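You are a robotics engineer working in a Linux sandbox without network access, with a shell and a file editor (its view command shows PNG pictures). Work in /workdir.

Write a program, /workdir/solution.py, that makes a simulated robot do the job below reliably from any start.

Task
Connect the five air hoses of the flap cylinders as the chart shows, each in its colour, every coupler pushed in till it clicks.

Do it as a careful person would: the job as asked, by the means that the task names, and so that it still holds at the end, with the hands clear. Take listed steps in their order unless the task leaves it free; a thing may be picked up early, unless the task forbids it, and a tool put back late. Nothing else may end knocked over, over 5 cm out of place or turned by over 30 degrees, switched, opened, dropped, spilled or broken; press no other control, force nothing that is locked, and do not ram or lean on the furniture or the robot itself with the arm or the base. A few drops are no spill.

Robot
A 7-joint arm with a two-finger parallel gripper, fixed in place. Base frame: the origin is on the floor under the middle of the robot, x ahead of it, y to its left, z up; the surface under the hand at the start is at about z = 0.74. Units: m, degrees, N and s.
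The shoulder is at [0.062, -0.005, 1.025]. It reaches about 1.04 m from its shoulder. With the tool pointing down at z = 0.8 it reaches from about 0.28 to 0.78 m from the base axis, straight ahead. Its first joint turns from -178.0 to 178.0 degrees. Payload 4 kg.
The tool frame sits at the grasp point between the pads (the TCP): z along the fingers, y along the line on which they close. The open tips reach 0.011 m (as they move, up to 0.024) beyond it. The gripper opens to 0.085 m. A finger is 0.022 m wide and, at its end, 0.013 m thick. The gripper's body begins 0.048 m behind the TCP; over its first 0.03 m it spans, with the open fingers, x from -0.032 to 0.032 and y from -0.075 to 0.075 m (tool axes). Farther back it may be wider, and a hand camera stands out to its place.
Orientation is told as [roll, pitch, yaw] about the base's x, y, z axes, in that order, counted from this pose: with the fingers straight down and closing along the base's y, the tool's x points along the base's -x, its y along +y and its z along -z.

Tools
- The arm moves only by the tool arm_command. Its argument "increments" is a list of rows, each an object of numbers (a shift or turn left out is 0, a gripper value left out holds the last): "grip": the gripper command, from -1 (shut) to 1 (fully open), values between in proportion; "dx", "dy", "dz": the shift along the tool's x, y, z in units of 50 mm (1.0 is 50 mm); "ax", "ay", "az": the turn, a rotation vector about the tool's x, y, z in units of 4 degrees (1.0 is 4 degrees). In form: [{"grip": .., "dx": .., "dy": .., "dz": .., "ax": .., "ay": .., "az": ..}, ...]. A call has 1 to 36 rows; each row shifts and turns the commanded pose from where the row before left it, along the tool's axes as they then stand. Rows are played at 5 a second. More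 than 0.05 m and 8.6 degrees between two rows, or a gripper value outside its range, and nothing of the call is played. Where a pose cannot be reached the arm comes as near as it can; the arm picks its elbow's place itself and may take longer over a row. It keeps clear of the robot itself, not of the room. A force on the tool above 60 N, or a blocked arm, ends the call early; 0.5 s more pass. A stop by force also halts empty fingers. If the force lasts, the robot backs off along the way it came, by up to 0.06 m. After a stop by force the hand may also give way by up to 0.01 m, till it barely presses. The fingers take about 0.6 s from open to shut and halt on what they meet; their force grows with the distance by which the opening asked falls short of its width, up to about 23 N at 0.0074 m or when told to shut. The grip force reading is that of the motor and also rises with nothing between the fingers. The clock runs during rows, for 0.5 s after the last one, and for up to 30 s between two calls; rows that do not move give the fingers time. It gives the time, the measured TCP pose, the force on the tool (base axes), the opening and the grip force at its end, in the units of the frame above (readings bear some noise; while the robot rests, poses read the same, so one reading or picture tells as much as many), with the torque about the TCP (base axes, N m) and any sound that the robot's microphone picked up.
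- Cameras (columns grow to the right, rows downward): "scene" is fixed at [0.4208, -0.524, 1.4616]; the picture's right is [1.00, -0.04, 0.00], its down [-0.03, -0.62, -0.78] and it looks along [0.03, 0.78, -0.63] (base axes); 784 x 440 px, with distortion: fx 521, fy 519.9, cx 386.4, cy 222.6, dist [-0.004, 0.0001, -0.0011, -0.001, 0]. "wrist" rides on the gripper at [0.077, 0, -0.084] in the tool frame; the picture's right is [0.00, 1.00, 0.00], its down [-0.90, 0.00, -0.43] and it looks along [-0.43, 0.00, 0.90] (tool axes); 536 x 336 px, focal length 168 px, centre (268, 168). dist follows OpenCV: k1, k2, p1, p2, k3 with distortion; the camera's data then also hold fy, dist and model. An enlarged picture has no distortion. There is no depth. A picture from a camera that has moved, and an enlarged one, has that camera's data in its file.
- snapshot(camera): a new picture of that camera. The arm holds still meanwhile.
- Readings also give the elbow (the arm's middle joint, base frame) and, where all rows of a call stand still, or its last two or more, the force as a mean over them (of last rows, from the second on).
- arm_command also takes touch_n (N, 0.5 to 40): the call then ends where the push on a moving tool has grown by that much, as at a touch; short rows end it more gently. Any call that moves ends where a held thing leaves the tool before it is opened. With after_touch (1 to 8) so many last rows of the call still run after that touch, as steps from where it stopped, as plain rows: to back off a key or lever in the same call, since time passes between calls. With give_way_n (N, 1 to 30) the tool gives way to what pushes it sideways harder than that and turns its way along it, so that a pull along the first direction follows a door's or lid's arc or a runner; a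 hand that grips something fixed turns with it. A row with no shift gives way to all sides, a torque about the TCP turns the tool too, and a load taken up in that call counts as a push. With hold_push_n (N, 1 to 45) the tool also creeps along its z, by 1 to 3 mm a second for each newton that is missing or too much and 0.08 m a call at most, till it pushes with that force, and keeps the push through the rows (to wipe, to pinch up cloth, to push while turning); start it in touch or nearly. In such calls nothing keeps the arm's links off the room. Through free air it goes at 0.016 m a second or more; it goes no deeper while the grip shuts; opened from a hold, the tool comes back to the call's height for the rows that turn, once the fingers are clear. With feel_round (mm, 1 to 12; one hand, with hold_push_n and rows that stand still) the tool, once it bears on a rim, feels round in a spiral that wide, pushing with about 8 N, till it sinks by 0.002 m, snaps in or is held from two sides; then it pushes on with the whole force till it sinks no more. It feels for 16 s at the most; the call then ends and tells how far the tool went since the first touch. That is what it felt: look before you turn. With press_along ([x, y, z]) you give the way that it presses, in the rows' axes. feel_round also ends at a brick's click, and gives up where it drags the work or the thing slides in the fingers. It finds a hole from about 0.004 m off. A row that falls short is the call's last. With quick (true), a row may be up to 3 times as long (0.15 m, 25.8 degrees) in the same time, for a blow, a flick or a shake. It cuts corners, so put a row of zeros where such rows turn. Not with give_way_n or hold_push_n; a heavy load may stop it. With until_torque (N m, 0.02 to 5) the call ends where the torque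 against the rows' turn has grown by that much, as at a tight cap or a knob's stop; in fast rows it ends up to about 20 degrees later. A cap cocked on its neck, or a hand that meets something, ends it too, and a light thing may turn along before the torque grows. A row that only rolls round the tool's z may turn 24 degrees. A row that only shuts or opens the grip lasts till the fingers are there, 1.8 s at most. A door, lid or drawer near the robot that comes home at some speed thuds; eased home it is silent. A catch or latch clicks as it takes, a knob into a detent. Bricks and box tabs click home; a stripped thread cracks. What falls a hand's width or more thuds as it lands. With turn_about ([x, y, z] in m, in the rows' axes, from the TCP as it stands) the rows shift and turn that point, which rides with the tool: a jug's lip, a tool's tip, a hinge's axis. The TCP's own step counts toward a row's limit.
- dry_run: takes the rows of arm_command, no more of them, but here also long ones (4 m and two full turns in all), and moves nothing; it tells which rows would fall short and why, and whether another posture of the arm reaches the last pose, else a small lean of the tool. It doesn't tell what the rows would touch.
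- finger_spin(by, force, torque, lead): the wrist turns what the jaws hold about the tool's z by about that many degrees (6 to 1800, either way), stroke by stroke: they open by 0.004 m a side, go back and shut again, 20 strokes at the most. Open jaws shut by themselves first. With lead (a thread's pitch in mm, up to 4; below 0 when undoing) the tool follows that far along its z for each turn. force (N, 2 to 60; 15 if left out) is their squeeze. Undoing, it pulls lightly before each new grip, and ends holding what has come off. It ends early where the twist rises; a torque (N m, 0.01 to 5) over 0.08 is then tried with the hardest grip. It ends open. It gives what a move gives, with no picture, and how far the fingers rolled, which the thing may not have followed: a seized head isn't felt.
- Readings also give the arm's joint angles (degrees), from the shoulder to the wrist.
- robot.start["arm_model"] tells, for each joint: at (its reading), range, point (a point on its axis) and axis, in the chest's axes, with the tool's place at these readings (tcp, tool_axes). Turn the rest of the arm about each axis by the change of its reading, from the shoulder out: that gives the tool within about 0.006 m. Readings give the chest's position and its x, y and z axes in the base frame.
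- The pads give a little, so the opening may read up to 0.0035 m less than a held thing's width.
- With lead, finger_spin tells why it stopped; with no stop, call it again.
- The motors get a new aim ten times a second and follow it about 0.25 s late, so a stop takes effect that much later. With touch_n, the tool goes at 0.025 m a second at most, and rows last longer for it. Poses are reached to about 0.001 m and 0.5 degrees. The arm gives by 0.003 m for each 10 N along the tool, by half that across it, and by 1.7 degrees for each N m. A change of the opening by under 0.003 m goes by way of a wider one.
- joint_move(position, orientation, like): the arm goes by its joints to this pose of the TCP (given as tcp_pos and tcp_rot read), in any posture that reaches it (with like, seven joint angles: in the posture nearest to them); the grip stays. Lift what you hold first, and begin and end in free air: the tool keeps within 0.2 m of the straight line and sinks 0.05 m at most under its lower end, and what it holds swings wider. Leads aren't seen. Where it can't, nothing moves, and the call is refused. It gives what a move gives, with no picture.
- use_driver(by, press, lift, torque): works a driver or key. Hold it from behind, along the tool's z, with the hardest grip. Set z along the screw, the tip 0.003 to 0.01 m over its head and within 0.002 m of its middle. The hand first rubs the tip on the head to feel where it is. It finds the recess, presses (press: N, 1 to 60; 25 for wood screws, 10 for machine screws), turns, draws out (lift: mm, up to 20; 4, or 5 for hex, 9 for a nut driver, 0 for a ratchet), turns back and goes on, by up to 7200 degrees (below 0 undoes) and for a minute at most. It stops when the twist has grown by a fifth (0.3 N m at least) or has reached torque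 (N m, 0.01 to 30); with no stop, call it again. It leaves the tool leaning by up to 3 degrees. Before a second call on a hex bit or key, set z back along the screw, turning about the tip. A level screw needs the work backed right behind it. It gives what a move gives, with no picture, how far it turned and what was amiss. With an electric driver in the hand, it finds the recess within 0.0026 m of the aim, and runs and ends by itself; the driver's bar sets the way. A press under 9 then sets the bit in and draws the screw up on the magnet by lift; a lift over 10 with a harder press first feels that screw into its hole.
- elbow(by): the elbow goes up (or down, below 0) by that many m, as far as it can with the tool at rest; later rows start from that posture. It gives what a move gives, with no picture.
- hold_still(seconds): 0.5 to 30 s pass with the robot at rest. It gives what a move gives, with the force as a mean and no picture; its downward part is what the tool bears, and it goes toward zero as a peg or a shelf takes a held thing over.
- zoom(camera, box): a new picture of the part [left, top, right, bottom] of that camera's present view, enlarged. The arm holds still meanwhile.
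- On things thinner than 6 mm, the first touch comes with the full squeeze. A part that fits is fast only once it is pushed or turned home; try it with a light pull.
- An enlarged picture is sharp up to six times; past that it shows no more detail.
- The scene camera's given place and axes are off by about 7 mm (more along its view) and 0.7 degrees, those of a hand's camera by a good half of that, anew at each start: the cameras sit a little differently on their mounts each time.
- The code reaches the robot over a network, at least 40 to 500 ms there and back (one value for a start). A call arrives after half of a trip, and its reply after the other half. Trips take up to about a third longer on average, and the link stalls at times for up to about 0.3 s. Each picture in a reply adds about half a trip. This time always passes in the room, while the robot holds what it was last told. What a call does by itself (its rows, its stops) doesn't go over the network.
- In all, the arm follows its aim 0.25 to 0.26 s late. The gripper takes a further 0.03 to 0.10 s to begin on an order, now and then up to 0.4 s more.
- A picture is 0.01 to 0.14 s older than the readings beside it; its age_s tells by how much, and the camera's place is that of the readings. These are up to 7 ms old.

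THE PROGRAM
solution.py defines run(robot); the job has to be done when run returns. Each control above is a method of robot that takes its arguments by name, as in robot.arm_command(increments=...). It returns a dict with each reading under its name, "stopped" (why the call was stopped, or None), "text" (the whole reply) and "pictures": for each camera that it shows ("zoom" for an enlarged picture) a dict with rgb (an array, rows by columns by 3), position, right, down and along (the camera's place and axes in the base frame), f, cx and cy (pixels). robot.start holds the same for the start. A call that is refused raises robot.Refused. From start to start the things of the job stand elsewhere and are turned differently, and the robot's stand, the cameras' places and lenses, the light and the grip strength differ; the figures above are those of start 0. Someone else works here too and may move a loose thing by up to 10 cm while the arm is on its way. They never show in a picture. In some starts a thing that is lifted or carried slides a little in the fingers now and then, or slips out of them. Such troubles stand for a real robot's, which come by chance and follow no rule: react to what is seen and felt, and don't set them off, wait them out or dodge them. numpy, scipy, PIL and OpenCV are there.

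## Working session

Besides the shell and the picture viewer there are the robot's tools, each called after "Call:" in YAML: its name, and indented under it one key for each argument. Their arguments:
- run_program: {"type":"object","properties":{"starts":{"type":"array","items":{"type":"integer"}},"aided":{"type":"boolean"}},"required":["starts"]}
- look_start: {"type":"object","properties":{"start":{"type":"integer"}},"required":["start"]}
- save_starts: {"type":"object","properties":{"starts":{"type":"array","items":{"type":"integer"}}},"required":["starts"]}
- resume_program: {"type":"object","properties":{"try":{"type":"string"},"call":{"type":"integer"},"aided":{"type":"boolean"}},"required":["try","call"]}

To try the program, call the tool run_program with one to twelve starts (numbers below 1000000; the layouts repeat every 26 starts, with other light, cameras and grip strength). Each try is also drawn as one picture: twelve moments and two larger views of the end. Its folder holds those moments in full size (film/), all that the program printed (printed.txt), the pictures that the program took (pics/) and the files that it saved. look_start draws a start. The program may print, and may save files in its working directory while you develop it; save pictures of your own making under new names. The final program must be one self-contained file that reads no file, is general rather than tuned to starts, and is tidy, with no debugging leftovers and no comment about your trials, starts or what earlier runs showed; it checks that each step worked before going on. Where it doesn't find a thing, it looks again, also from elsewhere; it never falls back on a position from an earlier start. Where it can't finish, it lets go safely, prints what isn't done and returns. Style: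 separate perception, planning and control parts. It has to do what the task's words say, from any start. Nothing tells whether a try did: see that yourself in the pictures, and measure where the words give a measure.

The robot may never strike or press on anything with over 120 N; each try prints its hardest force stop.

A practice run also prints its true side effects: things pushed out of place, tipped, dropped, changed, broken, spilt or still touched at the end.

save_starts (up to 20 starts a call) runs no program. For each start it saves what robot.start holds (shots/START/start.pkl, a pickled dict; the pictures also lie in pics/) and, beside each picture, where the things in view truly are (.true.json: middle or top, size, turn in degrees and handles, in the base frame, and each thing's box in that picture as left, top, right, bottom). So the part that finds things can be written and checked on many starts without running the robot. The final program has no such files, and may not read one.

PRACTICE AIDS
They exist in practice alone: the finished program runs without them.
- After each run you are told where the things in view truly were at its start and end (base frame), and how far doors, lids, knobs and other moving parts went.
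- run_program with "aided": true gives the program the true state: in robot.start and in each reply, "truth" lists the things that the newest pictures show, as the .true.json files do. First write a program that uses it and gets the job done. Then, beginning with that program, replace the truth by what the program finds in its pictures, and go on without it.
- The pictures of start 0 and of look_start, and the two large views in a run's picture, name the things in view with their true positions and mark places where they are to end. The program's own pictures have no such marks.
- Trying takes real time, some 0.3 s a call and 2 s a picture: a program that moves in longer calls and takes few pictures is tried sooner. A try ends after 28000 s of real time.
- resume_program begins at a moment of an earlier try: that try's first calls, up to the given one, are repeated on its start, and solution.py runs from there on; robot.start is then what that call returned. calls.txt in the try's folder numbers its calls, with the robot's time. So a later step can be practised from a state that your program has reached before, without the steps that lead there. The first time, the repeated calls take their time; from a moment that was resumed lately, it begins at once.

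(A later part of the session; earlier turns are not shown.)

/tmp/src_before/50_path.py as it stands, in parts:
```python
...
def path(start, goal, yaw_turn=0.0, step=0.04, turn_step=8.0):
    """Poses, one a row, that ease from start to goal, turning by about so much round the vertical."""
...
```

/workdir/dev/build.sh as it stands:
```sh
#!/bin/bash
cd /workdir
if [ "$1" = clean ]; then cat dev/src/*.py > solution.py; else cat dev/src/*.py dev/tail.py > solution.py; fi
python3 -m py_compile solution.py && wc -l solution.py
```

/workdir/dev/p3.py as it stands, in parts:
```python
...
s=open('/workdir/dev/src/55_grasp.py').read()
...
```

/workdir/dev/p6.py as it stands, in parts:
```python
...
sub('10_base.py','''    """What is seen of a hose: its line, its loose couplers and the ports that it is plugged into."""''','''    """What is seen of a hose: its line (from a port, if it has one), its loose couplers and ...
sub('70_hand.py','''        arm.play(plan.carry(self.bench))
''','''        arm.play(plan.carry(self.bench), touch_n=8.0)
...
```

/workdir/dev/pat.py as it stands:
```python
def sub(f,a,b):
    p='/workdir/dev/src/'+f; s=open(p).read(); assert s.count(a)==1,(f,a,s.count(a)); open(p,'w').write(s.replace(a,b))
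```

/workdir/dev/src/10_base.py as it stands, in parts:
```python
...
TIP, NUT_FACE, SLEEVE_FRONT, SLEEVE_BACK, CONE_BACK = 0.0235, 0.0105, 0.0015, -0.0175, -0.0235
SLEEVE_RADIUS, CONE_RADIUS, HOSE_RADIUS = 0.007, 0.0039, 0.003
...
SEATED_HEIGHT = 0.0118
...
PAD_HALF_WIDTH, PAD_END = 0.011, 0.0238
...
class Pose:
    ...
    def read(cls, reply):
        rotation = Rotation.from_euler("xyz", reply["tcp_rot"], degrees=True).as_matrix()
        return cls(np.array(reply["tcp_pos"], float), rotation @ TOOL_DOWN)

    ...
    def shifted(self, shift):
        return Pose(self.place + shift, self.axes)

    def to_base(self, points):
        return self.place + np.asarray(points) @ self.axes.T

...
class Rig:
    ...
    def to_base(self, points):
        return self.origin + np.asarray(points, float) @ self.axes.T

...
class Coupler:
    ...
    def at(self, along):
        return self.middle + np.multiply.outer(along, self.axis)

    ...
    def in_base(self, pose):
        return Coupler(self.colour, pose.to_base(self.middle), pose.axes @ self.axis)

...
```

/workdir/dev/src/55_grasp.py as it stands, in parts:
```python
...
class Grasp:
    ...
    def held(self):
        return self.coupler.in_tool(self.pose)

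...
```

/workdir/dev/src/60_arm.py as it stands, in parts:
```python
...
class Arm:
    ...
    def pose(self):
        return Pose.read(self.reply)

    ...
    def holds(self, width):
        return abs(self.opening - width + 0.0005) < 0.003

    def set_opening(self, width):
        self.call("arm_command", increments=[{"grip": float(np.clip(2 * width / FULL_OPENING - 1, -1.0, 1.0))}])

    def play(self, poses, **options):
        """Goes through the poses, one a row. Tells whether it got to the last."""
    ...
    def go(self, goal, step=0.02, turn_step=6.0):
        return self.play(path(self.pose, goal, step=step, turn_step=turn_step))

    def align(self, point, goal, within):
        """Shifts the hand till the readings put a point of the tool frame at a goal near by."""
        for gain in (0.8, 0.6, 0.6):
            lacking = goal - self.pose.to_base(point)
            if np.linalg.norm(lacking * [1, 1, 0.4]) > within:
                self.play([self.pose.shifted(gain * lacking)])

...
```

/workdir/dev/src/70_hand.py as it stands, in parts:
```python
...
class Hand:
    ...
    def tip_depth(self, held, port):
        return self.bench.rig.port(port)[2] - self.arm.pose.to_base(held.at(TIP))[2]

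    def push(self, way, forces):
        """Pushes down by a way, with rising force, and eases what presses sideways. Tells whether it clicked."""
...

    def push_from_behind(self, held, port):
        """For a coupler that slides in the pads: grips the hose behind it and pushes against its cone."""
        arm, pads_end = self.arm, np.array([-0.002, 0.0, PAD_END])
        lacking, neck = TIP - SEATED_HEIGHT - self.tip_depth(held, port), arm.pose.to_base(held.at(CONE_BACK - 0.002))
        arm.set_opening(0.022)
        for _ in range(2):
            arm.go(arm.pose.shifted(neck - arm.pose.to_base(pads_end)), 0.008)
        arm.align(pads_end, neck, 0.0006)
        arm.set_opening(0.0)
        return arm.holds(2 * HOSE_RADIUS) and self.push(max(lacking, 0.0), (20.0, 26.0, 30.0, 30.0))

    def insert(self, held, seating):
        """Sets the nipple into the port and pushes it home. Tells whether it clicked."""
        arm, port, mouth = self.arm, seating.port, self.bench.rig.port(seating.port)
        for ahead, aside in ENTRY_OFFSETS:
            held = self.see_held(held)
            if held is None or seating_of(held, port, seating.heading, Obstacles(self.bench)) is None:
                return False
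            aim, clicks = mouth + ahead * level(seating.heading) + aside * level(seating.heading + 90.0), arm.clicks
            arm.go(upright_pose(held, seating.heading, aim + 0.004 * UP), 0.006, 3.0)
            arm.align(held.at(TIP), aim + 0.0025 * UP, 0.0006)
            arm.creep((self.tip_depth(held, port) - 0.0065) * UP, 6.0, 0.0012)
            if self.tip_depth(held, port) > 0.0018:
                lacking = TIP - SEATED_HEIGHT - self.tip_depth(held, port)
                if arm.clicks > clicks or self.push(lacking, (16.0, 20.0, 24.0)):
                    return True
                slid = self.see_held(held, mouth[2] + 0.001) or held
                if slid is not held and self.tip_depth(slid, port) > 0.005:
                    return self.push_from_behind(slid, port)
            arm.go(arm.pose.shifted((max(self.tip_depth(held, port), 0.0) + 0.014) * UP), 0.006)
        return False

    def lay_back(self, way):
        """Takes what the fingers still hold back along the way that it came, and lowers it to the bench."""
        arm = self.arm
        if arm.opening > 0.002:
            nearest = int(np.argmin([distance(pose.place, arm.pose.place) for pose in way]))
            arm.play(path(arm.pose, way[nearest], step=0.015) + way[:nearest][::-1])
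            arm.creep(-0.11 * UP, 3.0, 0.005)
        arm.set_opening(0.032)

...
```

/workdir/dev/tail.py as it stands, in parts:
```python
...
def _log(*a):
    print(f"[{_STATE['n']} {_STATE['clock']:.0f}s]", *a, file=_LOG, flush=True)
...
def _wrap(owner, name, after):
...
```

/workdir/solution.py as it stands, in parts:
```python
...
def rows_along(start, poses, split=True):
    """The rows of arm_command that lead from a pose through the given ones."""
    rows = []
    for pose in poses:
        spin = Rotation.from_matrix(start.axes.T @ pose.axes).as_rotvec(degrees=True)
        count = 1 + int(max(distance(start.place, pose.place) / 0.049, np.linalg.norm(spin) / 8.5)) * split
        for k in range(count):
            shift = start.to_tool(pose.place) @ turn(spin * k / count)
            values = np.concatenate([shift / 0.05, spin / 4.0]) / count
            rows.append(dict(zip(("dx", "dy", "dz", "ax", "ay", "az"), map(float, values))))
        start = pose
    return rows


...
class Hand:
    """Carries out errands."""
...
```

```bash
cd /workdir && cat dev/src/50_path.py; cat dev/src/55_grasp.py
```

```text
# ======================================================================================
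# Planning: paths
# ======================================================================================

def path(start, goal, yaw_turn=0.0, step=0.04, turn_step=8.0):
    """Poses, one a row, that ease from start to goal, turning by about so much round the vertical."""
    (yaw, swing), (goal_yaw, goal_swing) = start.yaw_and_swing(), goal.yaw_and_swing()
    yaw_turn += wrapped(goal_yaw - yaw - yaw_turn)

    def at(share):
        return Pose.compose(start.place + share * (goal.place - start.place),
                            yaw + share * yaw_turn, swing + share * (goal_swing - swing))

    axes = Rotation.from_matrix([at(share).axes for share in np.linspace(0.0, 1.0, 13)])
    fastest_turn = 12 * np.degrees((axes[:-1].inv() * axes[1:]).magnitude().max())
    rows = max(distance(goal.place, start.place) / step, fastest_turn / turn_step)
    count = int(np.ceil(rows)) + 1 if rows > 1 else 1
    speeds = np.minimum(np.minimum(np.arange(1, count + 1), np.arange(count, 0, -1)), 2)
    return [at(share) for share in np.cumsum(speeds) / speeds.sum()]


def path_through(*stops, step=0.02):
    return [pose for start, goal in zip(stops, stops[1:]) for pose in path(start, goal, step=step)]


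def carrying_route(obstacles, start, goal, yaw_turn, held):
    """A path that rises, crosses and sinks, as low as the things on the bench allow; None if there is none."""
    speed, opening = {"step": 0.025, "turn_step": 6.0}, 2 * SLEEVE_RADIUS
    ends = [obstacles.room(pose, opening, held) for pose in (start, goal)]
    fixed_gap = min(0.02, *(0.7 * room.fixed - 0.001 for room in ends))
    loose_gap = min(0.02, *(room.loose - 0.004 for room in ends))
    lowest, found = min(start.place[2], goal.place[2]), []
    for height in np.arange(lowest, max(obstacles.rig.origin[2] + 0.16, lowest) + 0.001, 0.035):
        first, second = (pose.shifted(max(height - pose.place[2], 0.0) * UP) for pose in (start, goal))
        crossing = [clear_of_shoulder(pose) for pose in path(first, second, yaw_turn, **speed)]
        poses = ((path(start, first, **speed) if height > start.place[2] else []) + crossing
                 + (path(crossing[-1], goal, **speed) if distance(crossing[-1].place, goal.place) > 1e-6 else []))
        rooms = [obstacles.room(pose, opening, held) for pose in poses]
        if min(room.fixed for room in rooms) >= fixed_gap:
            lacking = sum(max(loose_gap - room.loose, 0.0) for room in rooms)
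            if lacking == 0:
                return poses
            found.append((lacking + 0.05 * height, poses))
    return min(found, key=lambda f: f[0])[1] if found else None


def retreat(pose):
    """Poses in which the hand draws back along its fingers, trailing behind the wrist, till it is high up."""
    goal = np.append(SHOULDER[:2] + 0.4 * level(bearing_of(pose))[:2], SAFE_HEIGHT + WRIST_BEHIND_TCP + 0.05)
    poses = [pose]
    for step in np.minimum(0.01 + 0.004 * np.arange(30), 0.035):
        if pose.place[2] >= SAFE_HEIGHT:
            break
        way = unit(unit(goal - pose.wrist()) - ramp(step, 0.04, 0.015) * 1.5 * pose.axes[:, 2])
        wrist = clear_of_shoulder(pose.shifted(step * way)).wrist()
        fingers = unit(pose.place - wrist)
        pose = Pose(wrist + WRIST_BEHIND_TCP * fingers, turn_onto(pose.axes[:, 2], fingers) @ pose.axes)
        poses.append(pose)
    return poses


def approach(pose, winding):
    """Poses that come down from high up to a pose at which the hand is wound by about so much."""
    poses = retreat(pose)[::-1]
    winding = winding_of(poses[0], winding)
    unwound = poses[0].turned(np.clip(winding, 35.0, 325.0) - winding)
    return [unwound, *path(unwound, poses[0]), *poses[1:]]


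# ======================================================================================
# Planning: where to look from
# ======================================================================================

def looking_pose(rig, target, slant, yaw, span, above_axis=18.0):
    """The tool's pose at which the camera sees the target clear of the fingers.

    The line of sight slants from straight down toward the rig's back and right; the yaw is against the rig.
    """
    sight = turn(slant[0] * rig.right - slant[1] * rig.back) @ -UP
    axes = Pose.compose(np.zeros(3), rig.yaw + 90.0 + yaw, np.zeros(3)).axes
    axes = turn_onto(axes @ CAMERA_AXES @ turn([above_axis, 0.0, 0.0])[:, 2], sight) @ axes
    return clear_of_shoulder(Pose(target - span * sight - axes @ CAMERA_PLACE, axes))


def viewpoints(linkage, rig, target, slants, span, yaw=180.0, lowest=SAFE_HEIGHT, above_axis=18.0):
    """Postures from which a place is seen along about the given lines of sight."""
    def tour(change):
        poses = [looking_pose(rig, target, np.add(slant, change[:2]), yaw + change[2], span, above_axis)
                 for slant in slants]
        return [pose.shifted(pose.axes[:, 2] * max(lowest - pose.place[2], 0.0) / pose.axes[2, 2]) for pose in poses]

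    def cost(change):
        return np.sum((np.array(change) / 25.0) ** 2) + sum(
            8 * strain(pose) ** 2 + 8 * overwound(winding_of(pose))
            + 3 * crowding(distance(pose.wrist()[:2], SHOULDER[:2]), 0.2)
            + 12 * crowding(mast_gap(SHOULDER, pose.wrist(), pose.place) - 0.08, 0.05) for pose in tour(change))

    best = []
    for change in sorted(product((0, -10, 10, -20, 20), (0, -12, 12, -24, 24), (0, -20, 20)), key=cost)[:40]:
        best = max(best, [joints for joints in map(linkage.posture, tour(change)) if joints is not None], key=len)
        if len(best) == len(slants):
            break
    return best


# ======================================================================================
# Planning: grasps
# ======================================================================================

LEANS = (38.0, 45.0, 52.0)
ROLLS = (0, 4, -4, 9, -9, 18, -18, 32, -32, 48, -48, 65, -65, 85, -85, 110, -110, 135, -135, 160, -160)
TOE_PLACE = 0.0065       # how far along the coupler the pads reach
STAND_OFF = 0.04


@dataclass
class Grasp:
    """A way to take a coupler: the fingers lean toward its tip, and the camera is on the tip's side."""
    coupler: Coupler
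    lean: float
    side: np.ndarray
    opening: float
    pose: Pose
    cost: float

    @property
    def held(self):
        return self.coupler.in_tool(self.pose)

    def backed(self, span):
        """The pose that far back on the way in."""
        return self.pose.shifted(-span * unit(self.side + self.lean / 150.0 * self.coupler.axis - 0.4 * UP))


def grasp_of(coupler, lean, side, obstacles, least_depth=0.0038):
    """The deepest grasp from one side with the opening that fits best, or None."""
    side = unit(side - (side @ coupler.axis) * coupler.axis)
    sine, cosine = np.sin(np.radians(lean)), np.cos(np.radians(lean))
    x, z = cosine * coupler.axis - sine * side, cosine * side + sine * coupler.axis
    axes = np.column_stack([x, np.cross(z, x), z])
    if z[2] > -0.3:
        return None

    def pose_at(depth):
        heel = coupler.at(TOE_PLACE - 2 * PAD_HALF_WIDTH * cosine) + depth * side
        return Pose(heel - axes @ [-PAD_HALF_WIDTH, 0.0, PAD_END], axes)

    if strain(pose_at(0.007)) > 1:
        return None
    best = None
    for opening, narrowness in ((0.032, 0.0), (0.024, 0.3), (0.019, 1.0)):
        fingers = np.vstack([hand_points(width)[0] for width in (opening, 2 * SLEEVE_RADIUS)])
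        depths = np.arange(0.011, least_depth, -0.0004)
        tips = pose_at(0.0).to_base(fingers[fingers[:, 2] > 0.01])
        free = obstacles.rig.clearance(tips + depths[:, None, None] * side).min(axis=1) > 0.0003
        if not free.any():
            continue
        depth = depths[free.argmax()]
        grasp = Grasp(coupler, lean, side, opening, pose_at(depth), 0.0)
        rooms = [obstacles.room(grasp.backed(span), opening) for span in (0.0, 0.012, 0.026, STAND_OFF)]
        fingers_fixed, hand_fixed, fingers_loose, hand_loose = np.min([astuple(room) for room in rooms], axis=0)
        if fingers_fixed < 0.0002 or hand_fixed < 0.002 or fingers_loose < -0.002 or hand_loose < -0.012:
            continue
        grasp.cost = (narrowness + 2 * crowding(depth, 0.009) + 2 * crowding(hand_fixed, 0.012)
                      + 1.5 * crowding(fingers_loose, 0.004) + 0.7 * crowding(hand_loose, 0.01)
                      + strain(grasp.pose) ** 2)
        best = grasp if best is None or grasp.cost < best.cost else best
        if fingers_loose > 0.004 and depth > 0.006 and hand_fixed > 0.008:
            break
    return best


def grasps_of(coupler, obstacles, leans=LEANS, rolls=ROLLS, side=None, least_depth=0.0038):
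    """The grasps that have room, rolled round the coupler from a side, or from above."""
    side = unit(coupler.axis[2] * coupler.axis - UP + [1e-4, 0.0, 0.0]) if side is None else side
    grasps = [grasp_of(coupler, lean, turn(roll * coupler.axis) @ side, obstacles, least_depth)
              for lean, roll in product(leans, rolls)]
    return [grasp for grasp in grasps if grasp is not None]


def adapted(grasp, seen, obstacles):
    """The best grasp like a planned one for the coupler as it is seen from near by, or None."""
    side = turn_onto(grasp.coupler.axis, seen.axis) @ grasp.side
    options = grasps_of(seen, obstacles, grasp.lean + np.array([0, -4, 4]), (0, 4, -4, 8, -8, 14, -14), side)
    return min(options, default=None, key=lambda option: option.cost + ((option.lean - grasp.lean) / 8.0) ** 2
               + (angle_between(option.side, side) / 25.0) ** 2)


def side_look(grasp, obstacles):
    """A pose before the stand-off from which the coupler is seen from another side."""
    poses = [clear_of_shoulder(grasp.backed(STAND_OFF + 0.02).shifted(rise * UP + aside * grasp.pose.axes[:, 1]))
             for rise in (0.03, 0.06) for aside in (0.07, -0.07)]

    def cost(pose):
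        rooms = [obstacles.room(other, grasp.opening) for other in [pose, *path_through(pose, grasp.backed(STAND_OFF))]]
        return strain(pose) + max(4 * crowding(room.fixed, 0.02) + crowding(room.loose, 0.015) for room in rooms)

    return min(poses, key=cost)


def lifted(grasp, rig):
    """The pose in which a thing that was just taken is clear of the blocks."""
    start = grasp.backed(0.01)
    return clear_of_shoulder(start.shifted(max(rig.origin[2] + 0.055 - grasp.coupler.middle[2], 0.02) * UP))


# ======================================================================================
# Planning: plugging a coupler in
# ======================================================================================

RELEASE_OPENING = 0.026
GATE_AHEAD, GATE_ABOVE = 0.05, 0.03
ARCH_SPAN = 0.24         # how far from an upright coupler the hose's other end comes to stand


def upright_pose(held, heading, tip):
    """The tool's pose at which the held coupler points straight down with its tip at a place."""
    side = unit(np.cross(held.axis, [0.0, 1.0, 0.0]))
    in_tool = np.column_stack([held.axis, side, np.cross(held.axis, side)])
    axes = np.column_stack([-UP, level(heading), np.cross(-UP, level(heading))]) @ in_tool.T
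    return Pose(tip - axes @ held.at(TIP), axes)


@dataclass
class Seating:
    """The poses in which a held coupler is brought before a port, over it and home."""
    port: str
    heading: float
    gate: Pose
    hover: Pose
    home: Pose
    cost: float = 0.0


def seating_of(held, port, heading, obstacles):
    """The seating with the fingers pointing along a heading, or None where there is no room for it."""
    mouth = obstacles.rig.port(port)
    gate, hover, home = (upright_pose(held, heading, mouth + offset) for offset in (
        GATE_ABOVE * UP - GATE_AHEAD * level(heading), 0.012 * UP, (SEATED_HEIGHT - TIP) * UP))
    if strain(home) > 0.9:
        return None
    gate = clear_of_shoulder(gate)
    rooms = [obstacles.room(pose, RELEASE_OPENING) for pose in (home, hover, gate)]
    hand_fixed = min(room.hand_fixed for room in rooms)
    if hand_fixed < 0.004 or min(room.fingers_fixed for room in rooms) < 0.001:
        return None
    return Seating(port, heading, gate, hover, home,
                   2 * crowding(hand_fixed, 0.018) + 0.4 * crowding(min(room.loose for room in rooms), 0.012)
                   + strain(home) ** 2 + (wrapped(heading - obstacles.rig.yaw - 90.0) / 75.0) ** 2)


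def far_end(hose, near_end):
    """Where the hose's other end is, as far as that is known."""
    if hose.traced:
        return max(hose.line[[0, -1]], key=lambda end: distance(end, near_end))
    return hose.line[-1] + (HOSE_LENGTH - TRACE_STEP * len(hose.line)) * unit((hose.line[-1] - near_end) * [1, 1, 0])


def trailed(end, stops, chord):
    """Where a hose's loose end comes to lie when the other is carried through the stops, about a chord away."""
    for start, goal in zip(stops, stops[1:]):
        for place in np.linspace(start, goal, 12):
            away = (end - place) * [1, 1, 0]
            span = np.linalg.norm(away)
            end = end + unit(away) * (np.clip(span, chord - 0.02, chord + 0.02) - span)
    return end


def lies_under(hose, hoses):
    """Whether another loose hose lies across this one."""
    for other in hoses:
        if other is not hose and not other.ports:
            gaps = hose.line[:, None] - other.line
            if np.any((np.linalg.norm(gaps[..., :2], axis=-1) < 0.006) & (gaps[..., 2] < -0.003)):
                return True
    return False


def overhangs(hose, rig):
    """Whether the hose hangs over the bench's edge."""
    return rig.to_rig(hose.line)[:, 2].min() < BENCH_Z - 0.015


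def gap_on_bench(points, obstacles):
    """The level distance of points from the nearest hose or coupler that lies low."""
    low = obstacles.loose[obstacles.rig.to_rig(obstacles.loose)[:, 2] < 0.0]
    return distance(points[..., None, :2], low[:, :2]).min(axis=-1, initial=1.0)


def trailing_cost(end, port, other_port, obstacles):
    """How badly a hose's loose end would stand for being plugged in next."""
    rig = obstacles.rig
    wanted = azimuth_of(np.sign(PORTS[other_port][0] - PORTS[port][0]) * rig.right - 0.7 * rig.back)
    return ((wrapped(azimuth_of(end - rig.port(port)) - wanted) / 45.0) ** 2 + 6.0 * (port == "AIR")
            + 4.0 * ramp(rig.to_rig(end)[1], -0.06, -0.02) + crowding(gap_on_bench(end, obstacles), 0.035))


@dataclass
class Plugging:
    """How one coupler gets into one port: the hand's winding at the grasp, and its turn on the way."""
    link: Link
    hose: Hose
    grasp: Grasp
    seating: Seating
    winding: float
    yaw_turn: float
    cost: float

    def carry(self, bench, start, held, seating):
        """The way from a lifted pose to over the port, or None."""
        poses = carrying_route(Obstacles(bench, self.hose), start, seating.gate, self.yaw_turn, held)
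        return poses and poses + path(seating.gate, seating.hover, step=0.015)

    def poses(self, bench):
        """The first pose near the coupler and all after it, or None."""
        grasp, seating = self.grasp, self.seating
        look, up = side_look(grasp, Obstacles(bench, grasp.coupler)), lifted(grasp, bench.rig)
        carry = self.carry(bench, up, grasp.held, seating)
        return carry and [look, *path_through(look, grasp.backed(STAND_OFF), grasp.pose, up), *carry,
                          *retreat(seating.home)[:5]]

    def resembles(self, other):
        return (self.grasp.coupler is other.grasp.coupler and self.seating.port == other.seating.port
                and abs(self.winding - other.winding) < 20 and abs(self.seating.heading - other.seating.heading) < 15)


def pluggings(link, hose, bench):
    """All ways to plug a loose coupler of the hose into an open port of the link."""
    rig, others, plans = bench.rig, Obstacles(bench, hose), []
    for coupler in hose.loose:
        grasps, end = grasps_of(coupler, Obstacles(bench, coupler)), far_end(hose, coupler.middle)
        for port, other_port in (link.ports, link.ports[::-1]):
            if port in bench.plugged or not grasps:
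                continue
            mouth, new_end = rig.port(port), end
            cost = 2.5 * sum(distance(place, coupler.middle) < 0.015 for place in bench.mishaps)
            if not hose.ports:
                new_end = trailed(end, [coupler.middle, mouth - GATE_AHEAD * rig.back, mouth], ARCH_SPAN)
                cost += (trailing_cost(new_end, port, other_port, others) + distance(coupler.middle, mouth) / 0.3
                         + lies_under(hose, bench.hoses))
            trailing, new_trailing = azimuth_of(end - coupler.middle), azimuth_of(new_end - mouth)
            seatings = {}
            for grasp in grasps:
                if grasp.lean not in seatings:
                    found = (seating_of(grasp.held, port, rig.yaw + 90.0 + off, others) for off in range(-90, 91, 10))
                    seatings[grasp.lean] = [seating for seating in found if seating is not None]
                before = wrapped(grasp.pose.yaw_and_swing()[0] - trailing)
                for seating in seatings[grasp.lean]:
                    after = wrapped(seating.heading - new_trailing)
                    yaw_turn = after - before + wrapped(new_trailing - trailing)
                    change = yaw_turn - wrapped(bearing_of(seating.home) - bearing_of(grasp.pose))
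                    winding = winding_of(grasp.pose, 180.0 - change / 2)
                    wound = max(overwound(winding), overwound(winding + change))
                    if max(abs(before), abs(after)) <= 130 and wound < 1.5:
                        plans.append(Plugging(link, hose, grasp, seating, winding, yaw_turn, (
                            cost + grasp.cost + seating.cost + wound ** 2 + 0.2 * ((grasp.lean - 45.0) / 7.0) ** 2
                            + 0.3 * ((after - before) / 90.0) ** 2 + ((abs(after) - 70.0) / 45.0) ** 2)))
    return plans


# ======================================================================================
# Planning: laying a hose's end out in the open
# ======================================================================================

def leashed(pose, grasp, hose):
    """The pose, drawn toward the port of a pinched hose where that would be taut."""
    if not hose.ports:
        return pose
    root, pinch = hose.line[0], grasp.coupler.middle
    leash = max(0.8 * TRACE_STEP * distance(hose.line, pinch).argmin(), distance(pinch, root))
    away = pose.to_base(grasp.held.middle) - root
    return pose.shifted(unit(away) * min(leash - np.linalg.norm(away), 0.0))


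@dataclass
class Shifting:
    """How a hose is pinched near an end, and the pose in which it is let go."""
    hose: Hose
    grasp: Grasp
    width: float
    goal: Pose
    winding: float
    yaw_turn: float
    cost: float

    def carry(self, bench):
        """The way from the pinch to over the goal."""
        dragged = self.hose.line[-8:] if self.hose.ports else self.hose.line
        over_plate = bench.rig.to_rig(dragged)[:, 1].max() > -0.03
        height = max(self.grasp.pose.place[2], self.goal.place[2]) + (0.09 if over_plate else 0.045)
        first, second = (clear_of_shoulder(pose.shifted((height - pose.place[2]) * UP))
                         for pose in (self.grasp.pose, self.goal))
        poses = (path(self.grasp.pose, first, step=0.015) + path(first, second, self.yaw_turn, 0.02, 6.0)
                 + path(second, self.goal.shifted(0.02 * UP), step=0.015))
        return [leashed(pose, self.grasp, self.hose) for pose in poses]

    def poses(self, bench):
        """The first pose near the hose and all after it, or None."""
        first, carry = self.grasp.backed(STAND_OFF), self.carry(bench)
        obstacles = Obstacles(bench)
        if min(obstacles.room(pose, self.width).fixed for pose in carry) < 0.0:
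            return None
        return [first, *path_through(first, self.grasp.pose), *carry, self.goal]

    def resembles(self, other):
        return distance(self.grasp.pose.place, other.grasp.pose.place) < 0.02 and abs(self.winding - other.winding) < 25


def open_place(hose, line, bench):
    """The best place on the bench for the first end of the hose's line: its cost, the place and the hose's turn."""
    rig, others, end, places = bench.rig, Obstacles(bench, hose), line[0], []
    tail = rig.port(hose.ports[0]) if hose.ports else far_end(hose, end)
    grid = plane_grid(rig.to_base([0.0, 0.0, BENCH_Z]), rig.right, rig.back,
                      np.arange(-0.42, 0.421, 0.02), np.arange(-0.205, -0.099, 0.015)).reshape(-1, 3)
    for place in grid[(distance(grid[:, :2], end[:2]) > 0.03) & (distance(grid[:, :2], end[:2]) < 0.5)]:
        new_tail = tail if hose.ports else trailed(tail, [end, place], HOSE_LENGTH - 0.01)
        way = unit((place - new_tail) * [1, 1, 0])
        yaw_turn = wrapped(azimuth_of(way) - azimuth_of(end - tail))
        stretch = place + np.outer([-0.06, -0.03, 0.0, 0.025, 0.05], way)
        cost = ((distance(place[:2], end[:2]) / 0.25) ** 2 + ((rig.to_rig(place)[1] + 0.15) / 0.08) ** 2
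                + 5 * crowding(gap_on_bench(stretch, others) + [0.02, 0.01, 0, 0, 0.005], 0.04).max()
                + (yaw_turn / 90.0) ** 2 + 4 * ramp(rig.to_rig(stretch[2:])[:, 1].max(), -0.1, -0.06))
        if hose.ports:
            cost += ((distance(place[:2], tail[:2]) - ARCH_SPAN + 0.01) / 0.015) ** 2
        else:
            u, v, _ = rig.to_rig(np.linspace(place, new_tail - 0.04 * way, 12)).T
            pushed = max((new_tail - tail) @ unit(tail - end), 0.0)
            cost += (3 * np.mean((v > PLATE[2]) & (np.abs(u) < PLATE[1])) + 2 * (way @ rig.back) ** 2
                     + 20 * np.mean((v < BENCH_FRONT) | (np.abs(u) > BENCH_SIDE)) + (pushed / 0.06) ** 2)
        places.append((cost, place, yaw_turn))
    return min(places, key=lambda p: p[0], default=None)


def pinches_near(hose, line, bench):
    """Ways to pinch the hose near the first end of its line: the grasp, the width that it holds and a cost."""
    pinches = [(grasp, 2 * SLEEVE_RADIUS, 0.0) for coupler in hose.loose if distance(coupler.middle, line[0]) < 0.05
               for axis in (coupler.axis, -coupler.axis)
               for grasp in grasps_of(replace(coupler, middle=coupler.at(-0.006), axis=axis),
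                                      Obstacles(bench, coupler), (0.0, 20.0), ROLLS[:7], least_depth=0.0013)]
    for k in range(3, min(len(line) - 14, 30) if hose.ports else min(len(line) - 2, 22), 2):
        if bench.rig.to_rig(line[k])[2] < 0.15:
            tangent = unit(line[k - 2] - line[k + 2])
            pinches += [(grasp, 2 * HOSE_RADIUS, (k / 14.0) ** 2) for axis in (tangent, -tangent)
                        for grasp in grasps_of(Coupler(hose.colour, line[k], axis), Obstacles(bench),
                                               (0.0, 25.0, 45.0), (0, 18, -18), least_depth=0.0013)]
    return pinches


def shiftings(hose, bench):
    """All ways to lay a loose end of the hose where there is room to take its coupler."""
    floor, plans = bench.rig.origin[2] + BENCH_Z, []
    lines = [hose.line[::-1]] if hose.ports else [hose.line, hose.line[::-1]] if hose.traced else [hose.line]
    for line in lines:
        if len(line) > 6 and (best := open_place(hose, line, bench)):
            cost, place, yaw_turn = best
            for grasp, width, remoteness in pinches_near(hose, line, bench):
                rotation = turn(yaw_turn * UP)
                goal = Pose(place + rotation @ (grasp.pose.place - line[0]), rotation @ grasp.pose.axes)
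                rise = floor + 0.002 - goal.to_base(hand_points(0.032)[0])[:, 2].min()
                goal = leashed(goal.shifted((max(rise, 0.03) if hose.ports else rise) * UP), grasp, hose)
                winding = winding_of(grasp.pose, 180.0 - yaw_turn / 2)
                failures = sum(distance(mishap, grasp.coupler.middle) < 0.012 for mishap in bench.mishaps)
                plans.append(Shifting(hose, grasp, width, goal, winding, yaw_turn, (
                    cost + grasp.cost + remoteness + 1.5 * failures + strain(goal) ** 2
                    + 2 * max(overwound(winding), overwound(winding + yaw_turn)))))
    return plans


# ======================================================================================
# Planning: what to do next
# ======================================================================================

@dataclass
class Errand:
    """A plan that the arm's joints allow: the posture to begin in, the way down and the poses after it."""
    plan: object
    posture: np.ndarray
    way_down: list
    onward: list
    cost: float


def errands(plans, bench, linkage):
    """The best of the plans that the arm's joints allow, from the cheapest on."""
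    tried, found = [], []
    for plan in sorted(plans, key=lambda p: p.cost):
        if len(tried) == 25 or len(found) > 2 and plan.cost > min(errand.cost for errand in found):
            break
        if any(map(plan.resembles, tried)):
            continue
        tried.append(plan)
        if poses := plan.poses(bench):
            way_down, obstacles = approach(poses[0], plan.winding), Obstacles(bench)
            rooms = [obstacles.room(pose, plan.grasp.opening) for pose in way_down]
            awkwardness, posture = linkage.rehearse(way_down + poses[1:])
            if posture is not None and awkwardness < np.inf and min(room.fixed for room in rooms) > 0.004:
                found.append(Errand(plan, posture, way_down, poses[1:],
                                    plan.cost + awkwardness + 0.5 * max(crowding(room.loose, 0.01) for room in rooms)))
    return sorted(found, key=lambda errand: errand.cost)


def next_links(links, bench):
    """The links to work on now: a half-done one, else the one at the back, else those of one side."""
    for wanted in (bench.done_ends, lambda link: "AIR" in link.ports, lambda link: link.middle < 0):
        if any(map(wanted, links)):
            return list(filter(wanted, links))
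    return links


def hose_for(link, hoses, bench, anywhere):
    """The hose that hangs in a port of the link, else the nearest free one of its colour on its side; or None."""
    def place(hose):
        return bench.rig.to_rig(hose.line)[:, 0].mean()

    return min((hose for hose in hoses if hose.colour == link.colour and hose.ports == bench.done_ends(link)
                and (hose.ports or anywhere or np.sign(link.middle) * place(hose) > -0.03)),
               key=lambda hose: abs(place(hose) - link.middle) + 0.1 * (not hose.whole), default=None)
```

```bash
cd /workdir && cat > dev/sabotage3.py <<'E'


# ---- forced faults (development only): both kinds of push fail on some first tries ----
_FAULT = {"push": 0, "weak": False}
_push = Hand.push
def _weak_push(self, way, forces):
    if forces[0] == 16.0:
        _FAULT["push"] += 1
        _FAULT["weak"] = _FAULT["push"] in (1, 3, 6, 9, 12)
        if _FAULT["weak"]:
            _log("FAULT weak push")
            return _push(self, way - 0.0045, (5.0,))
    elif _FAULT["weak"]:
        _log("FAULT weak push from behind")
        return _push(self, 0.0, (5.0,))
    return _push(self, way, forces)
Hand.push = _weak_push
_wrap(Hand, "push_from_behind", lambda r, *a: r)
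E
dev/build.sh && cat dev/sabotage3.py >> solution.py
```

```text
2201 solution.py
```

Call:
run_program:
  starts: [124,125]
  aided: true

```text
start 124: the program ran to its end; ended at 1317 s after 546 calls; force stops 0; side effects: none; picture: runs/028_start124/film.png
truly, at the start (base frame, m): air hose middle [0.406, 0.298, 0.744]; hose coupler middle [0.257, 0.416, 0.747], turned 51.0 degrees; hose coupler middle [0.553, 0.179, 0.747], turned -125.0 degrees; air hose middle [0.287, 0.302, 0.744]; hose coupler middle [0.157, 0.44, 0.747], turned 50.0 degrees; hose coupler middle [0.41, 0.157, 0.747], turned -142.0 degrees; air hose middle [0.342, 0.405, 0.745]; hose coupler middle [0.191, 0.519, 0.747], turned -138.0 degrees; hose coupler middle [0.502, 0.302, 0.753], turned 73.0 degrees; air hose middle [0.629, 0.088, 0.745]; hose coupler middle [0.469, 0.187, 0.747], turned 40.0 degrees; hose coupler middle [0.803, 0.014, 0.753], turned 108.0 degrees; air hose middle [0.673, -0.033, 0.744]; hose coupler middle [0.534, 0.095, 0.747], turned 47.0 degrees; hose coupler middle [0.81, -0.165, 0.747], turned -129.0 degrees
truly, at the end (base frame, m): air hose middle [0.546, 0.382, 0.893]; hose coupler middle [0.52, 0.47, 0.801], turned 79.0 degrees; hose coupler middle [0.569, 0.287, 0.801], turned -97.0 degrees; air hose middle [0.489, 0.376, 0.898]; hose coupler middle [0.438, 0.417, 0.801], turned 29.0 degrees; hose coupler middle [0.538, 0.318, 0.801], turned -116.0 degrees; air hose middle [0.43, 0.428, 0.888]; hose coupler middle [0.354, 0.502, 0.801], turned -6.0 degrees; hose coupler middle [0.507, 0.349, 0.801], turned -172.0 degrees; air hose middle [0.673, 0.196, 0.902]; hose coupler middle [0.632, 0.224, 0.801], turned 21.0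 degrees; hose coupler middle [0.7, 0.155, 0.801], turned -125.0 degrees; air hose middle [0.692, 0.165, 0.876]; hose coupler middle [0.6, 0.255, 0.801], turned 83.0 degrees; hose coupler middle [0.785, 0.071, 0.801], turned -110.0 degrees
found the rig from 30 sightings of its ports
the chart shows: red hose from IN to AIR; yellow hose from C to right ROD; yellow hose from left ROD to A; blue hose from D to right REAR; blue hose from left REAR to B
the coupler didn't go into IN
a red coupler clicked into IN
the coupler didn't go into AIR
a red coupler clicked into AIR
a blue coupler clicked into B
the coupler didn't go into left REAR
a blue coupler clicked into left REAR
a yellow coupler clicked into left ROD
the yellow hose didn't come all the way
the coupler in left REAR has come out
the coupler didn't go into A
a blue coupler clicked into left REAR
a yellow coupler clicked into A
the coupler didn't go into D
a blue coupler clicked into D
a blue coupler clicked into right REAR
a yellow coupler clicked into right ROD
a yellow coupler clicked into C
done: all five hoses are connected

start 125: the program ran to its end; ended at 1112 s after 510 calls; force stops 0; side effects: none; picture: runs/028_start125/film.png
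truly, at the start (base frame, m): air hose middle [0.217, 0.352, 0.744]; hose coupler middle [0.072, 0.475, 0.747], turned 54.0 degrees; hose coupler middle [0.355, 0.222, 0.747], turned -134.0 degrees; air hose middle [0.397, 0.312, 0.746]; hose coupler middle [0.235, 0.408, 0.747], turned -30.0 degrees; hose coupler middle [0.539, 0.189, 0.747], turned 47.0 degrees; air hose middle [0.334, 0.341, 0.745]; hose coupler middle [0.206, 0.481, 0.748], turned -114.0 degrees; hose coupler middle [0.448, 0.189, 0.748], turned 12.0 degrees; air hose middle [0.569, 0.061, 0.744]; hose coupler middle [0.425, 0.184, 0.747], turned 62.0 degrees; hose coupler middle [0.708, -0.069, 0.747], turned -137.0 degrees; air hose middle [0.718, -0.034, 0.744]; hose coupler middle [0.604, 0.117, 0.747], turned 40.0 degrees; hose coupler middle [0.825, -0.19, 0.747], turned -144.0 degrees
truly, at the end (base frame, m): air hose middle [0.542, 0.379, 0.893]; hose coupler middle [0.519, 0.47, 0.801], turned 135.0 degrees; hose coupler middle [0.569, 0.286, 0.801], turned -145.0 degrees; air hose middle [0.495, 0.371, 0.899]; hose coupler middle [0.439, 0.417, 0.801], turned 4.0 degrees; hose coupler middle [0.538, 0.317, 0.801], turned -150.0 degrees; air hose middle [0.428, 0.425, 0.887]; hose coupler middle [0.354, 0.502, 0.801], turned -167.0 degrees; hose coupler middle [0.507, 0.349, 0.801], turned -7.0 degrees; air hose middle [0.664, 0.193, 0.901]; hose coupler middle [0.632, 0.224, 0.801], turned 73.0 degrees; hose coupler middle [0.7, 0.156, 0.801], turned -109.0 degrees; air hose middle [0.698, 0.168, 0.877]; hose coupler middle [0.601, 0.255, 0.801], turned 48.0 degrees; hose coupler middle [0.785, 0.071, 0.801], turned -108.0 degrees
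found the rig from 30 sightings of its ports
the chart shows: red hose from IN to AIR; yellow hose from C to right ROD; yellow hose from left ROD to A; blue hose from D to right REAR; blue hose from left REAR to B
the coupler didn't go into IN
a red coupler clicked into IN
the coupler didn't go into AIR
a red coupler clicked into AIR
a blue coupler clicked into left REAR
the coupler didn't go into B
a blue coupler clicked into B
a yellow coupler clicked into left ROD
the coupler didn't go into A
a yellow coupler clicked into A
a yellow coupler clicked into right ROD
the coupler didn't go into C
a yellow coupler clicked into C
a blue coupler clicked into right REAR
a blue coupler clicked into D
done: all five hoses are connected
```

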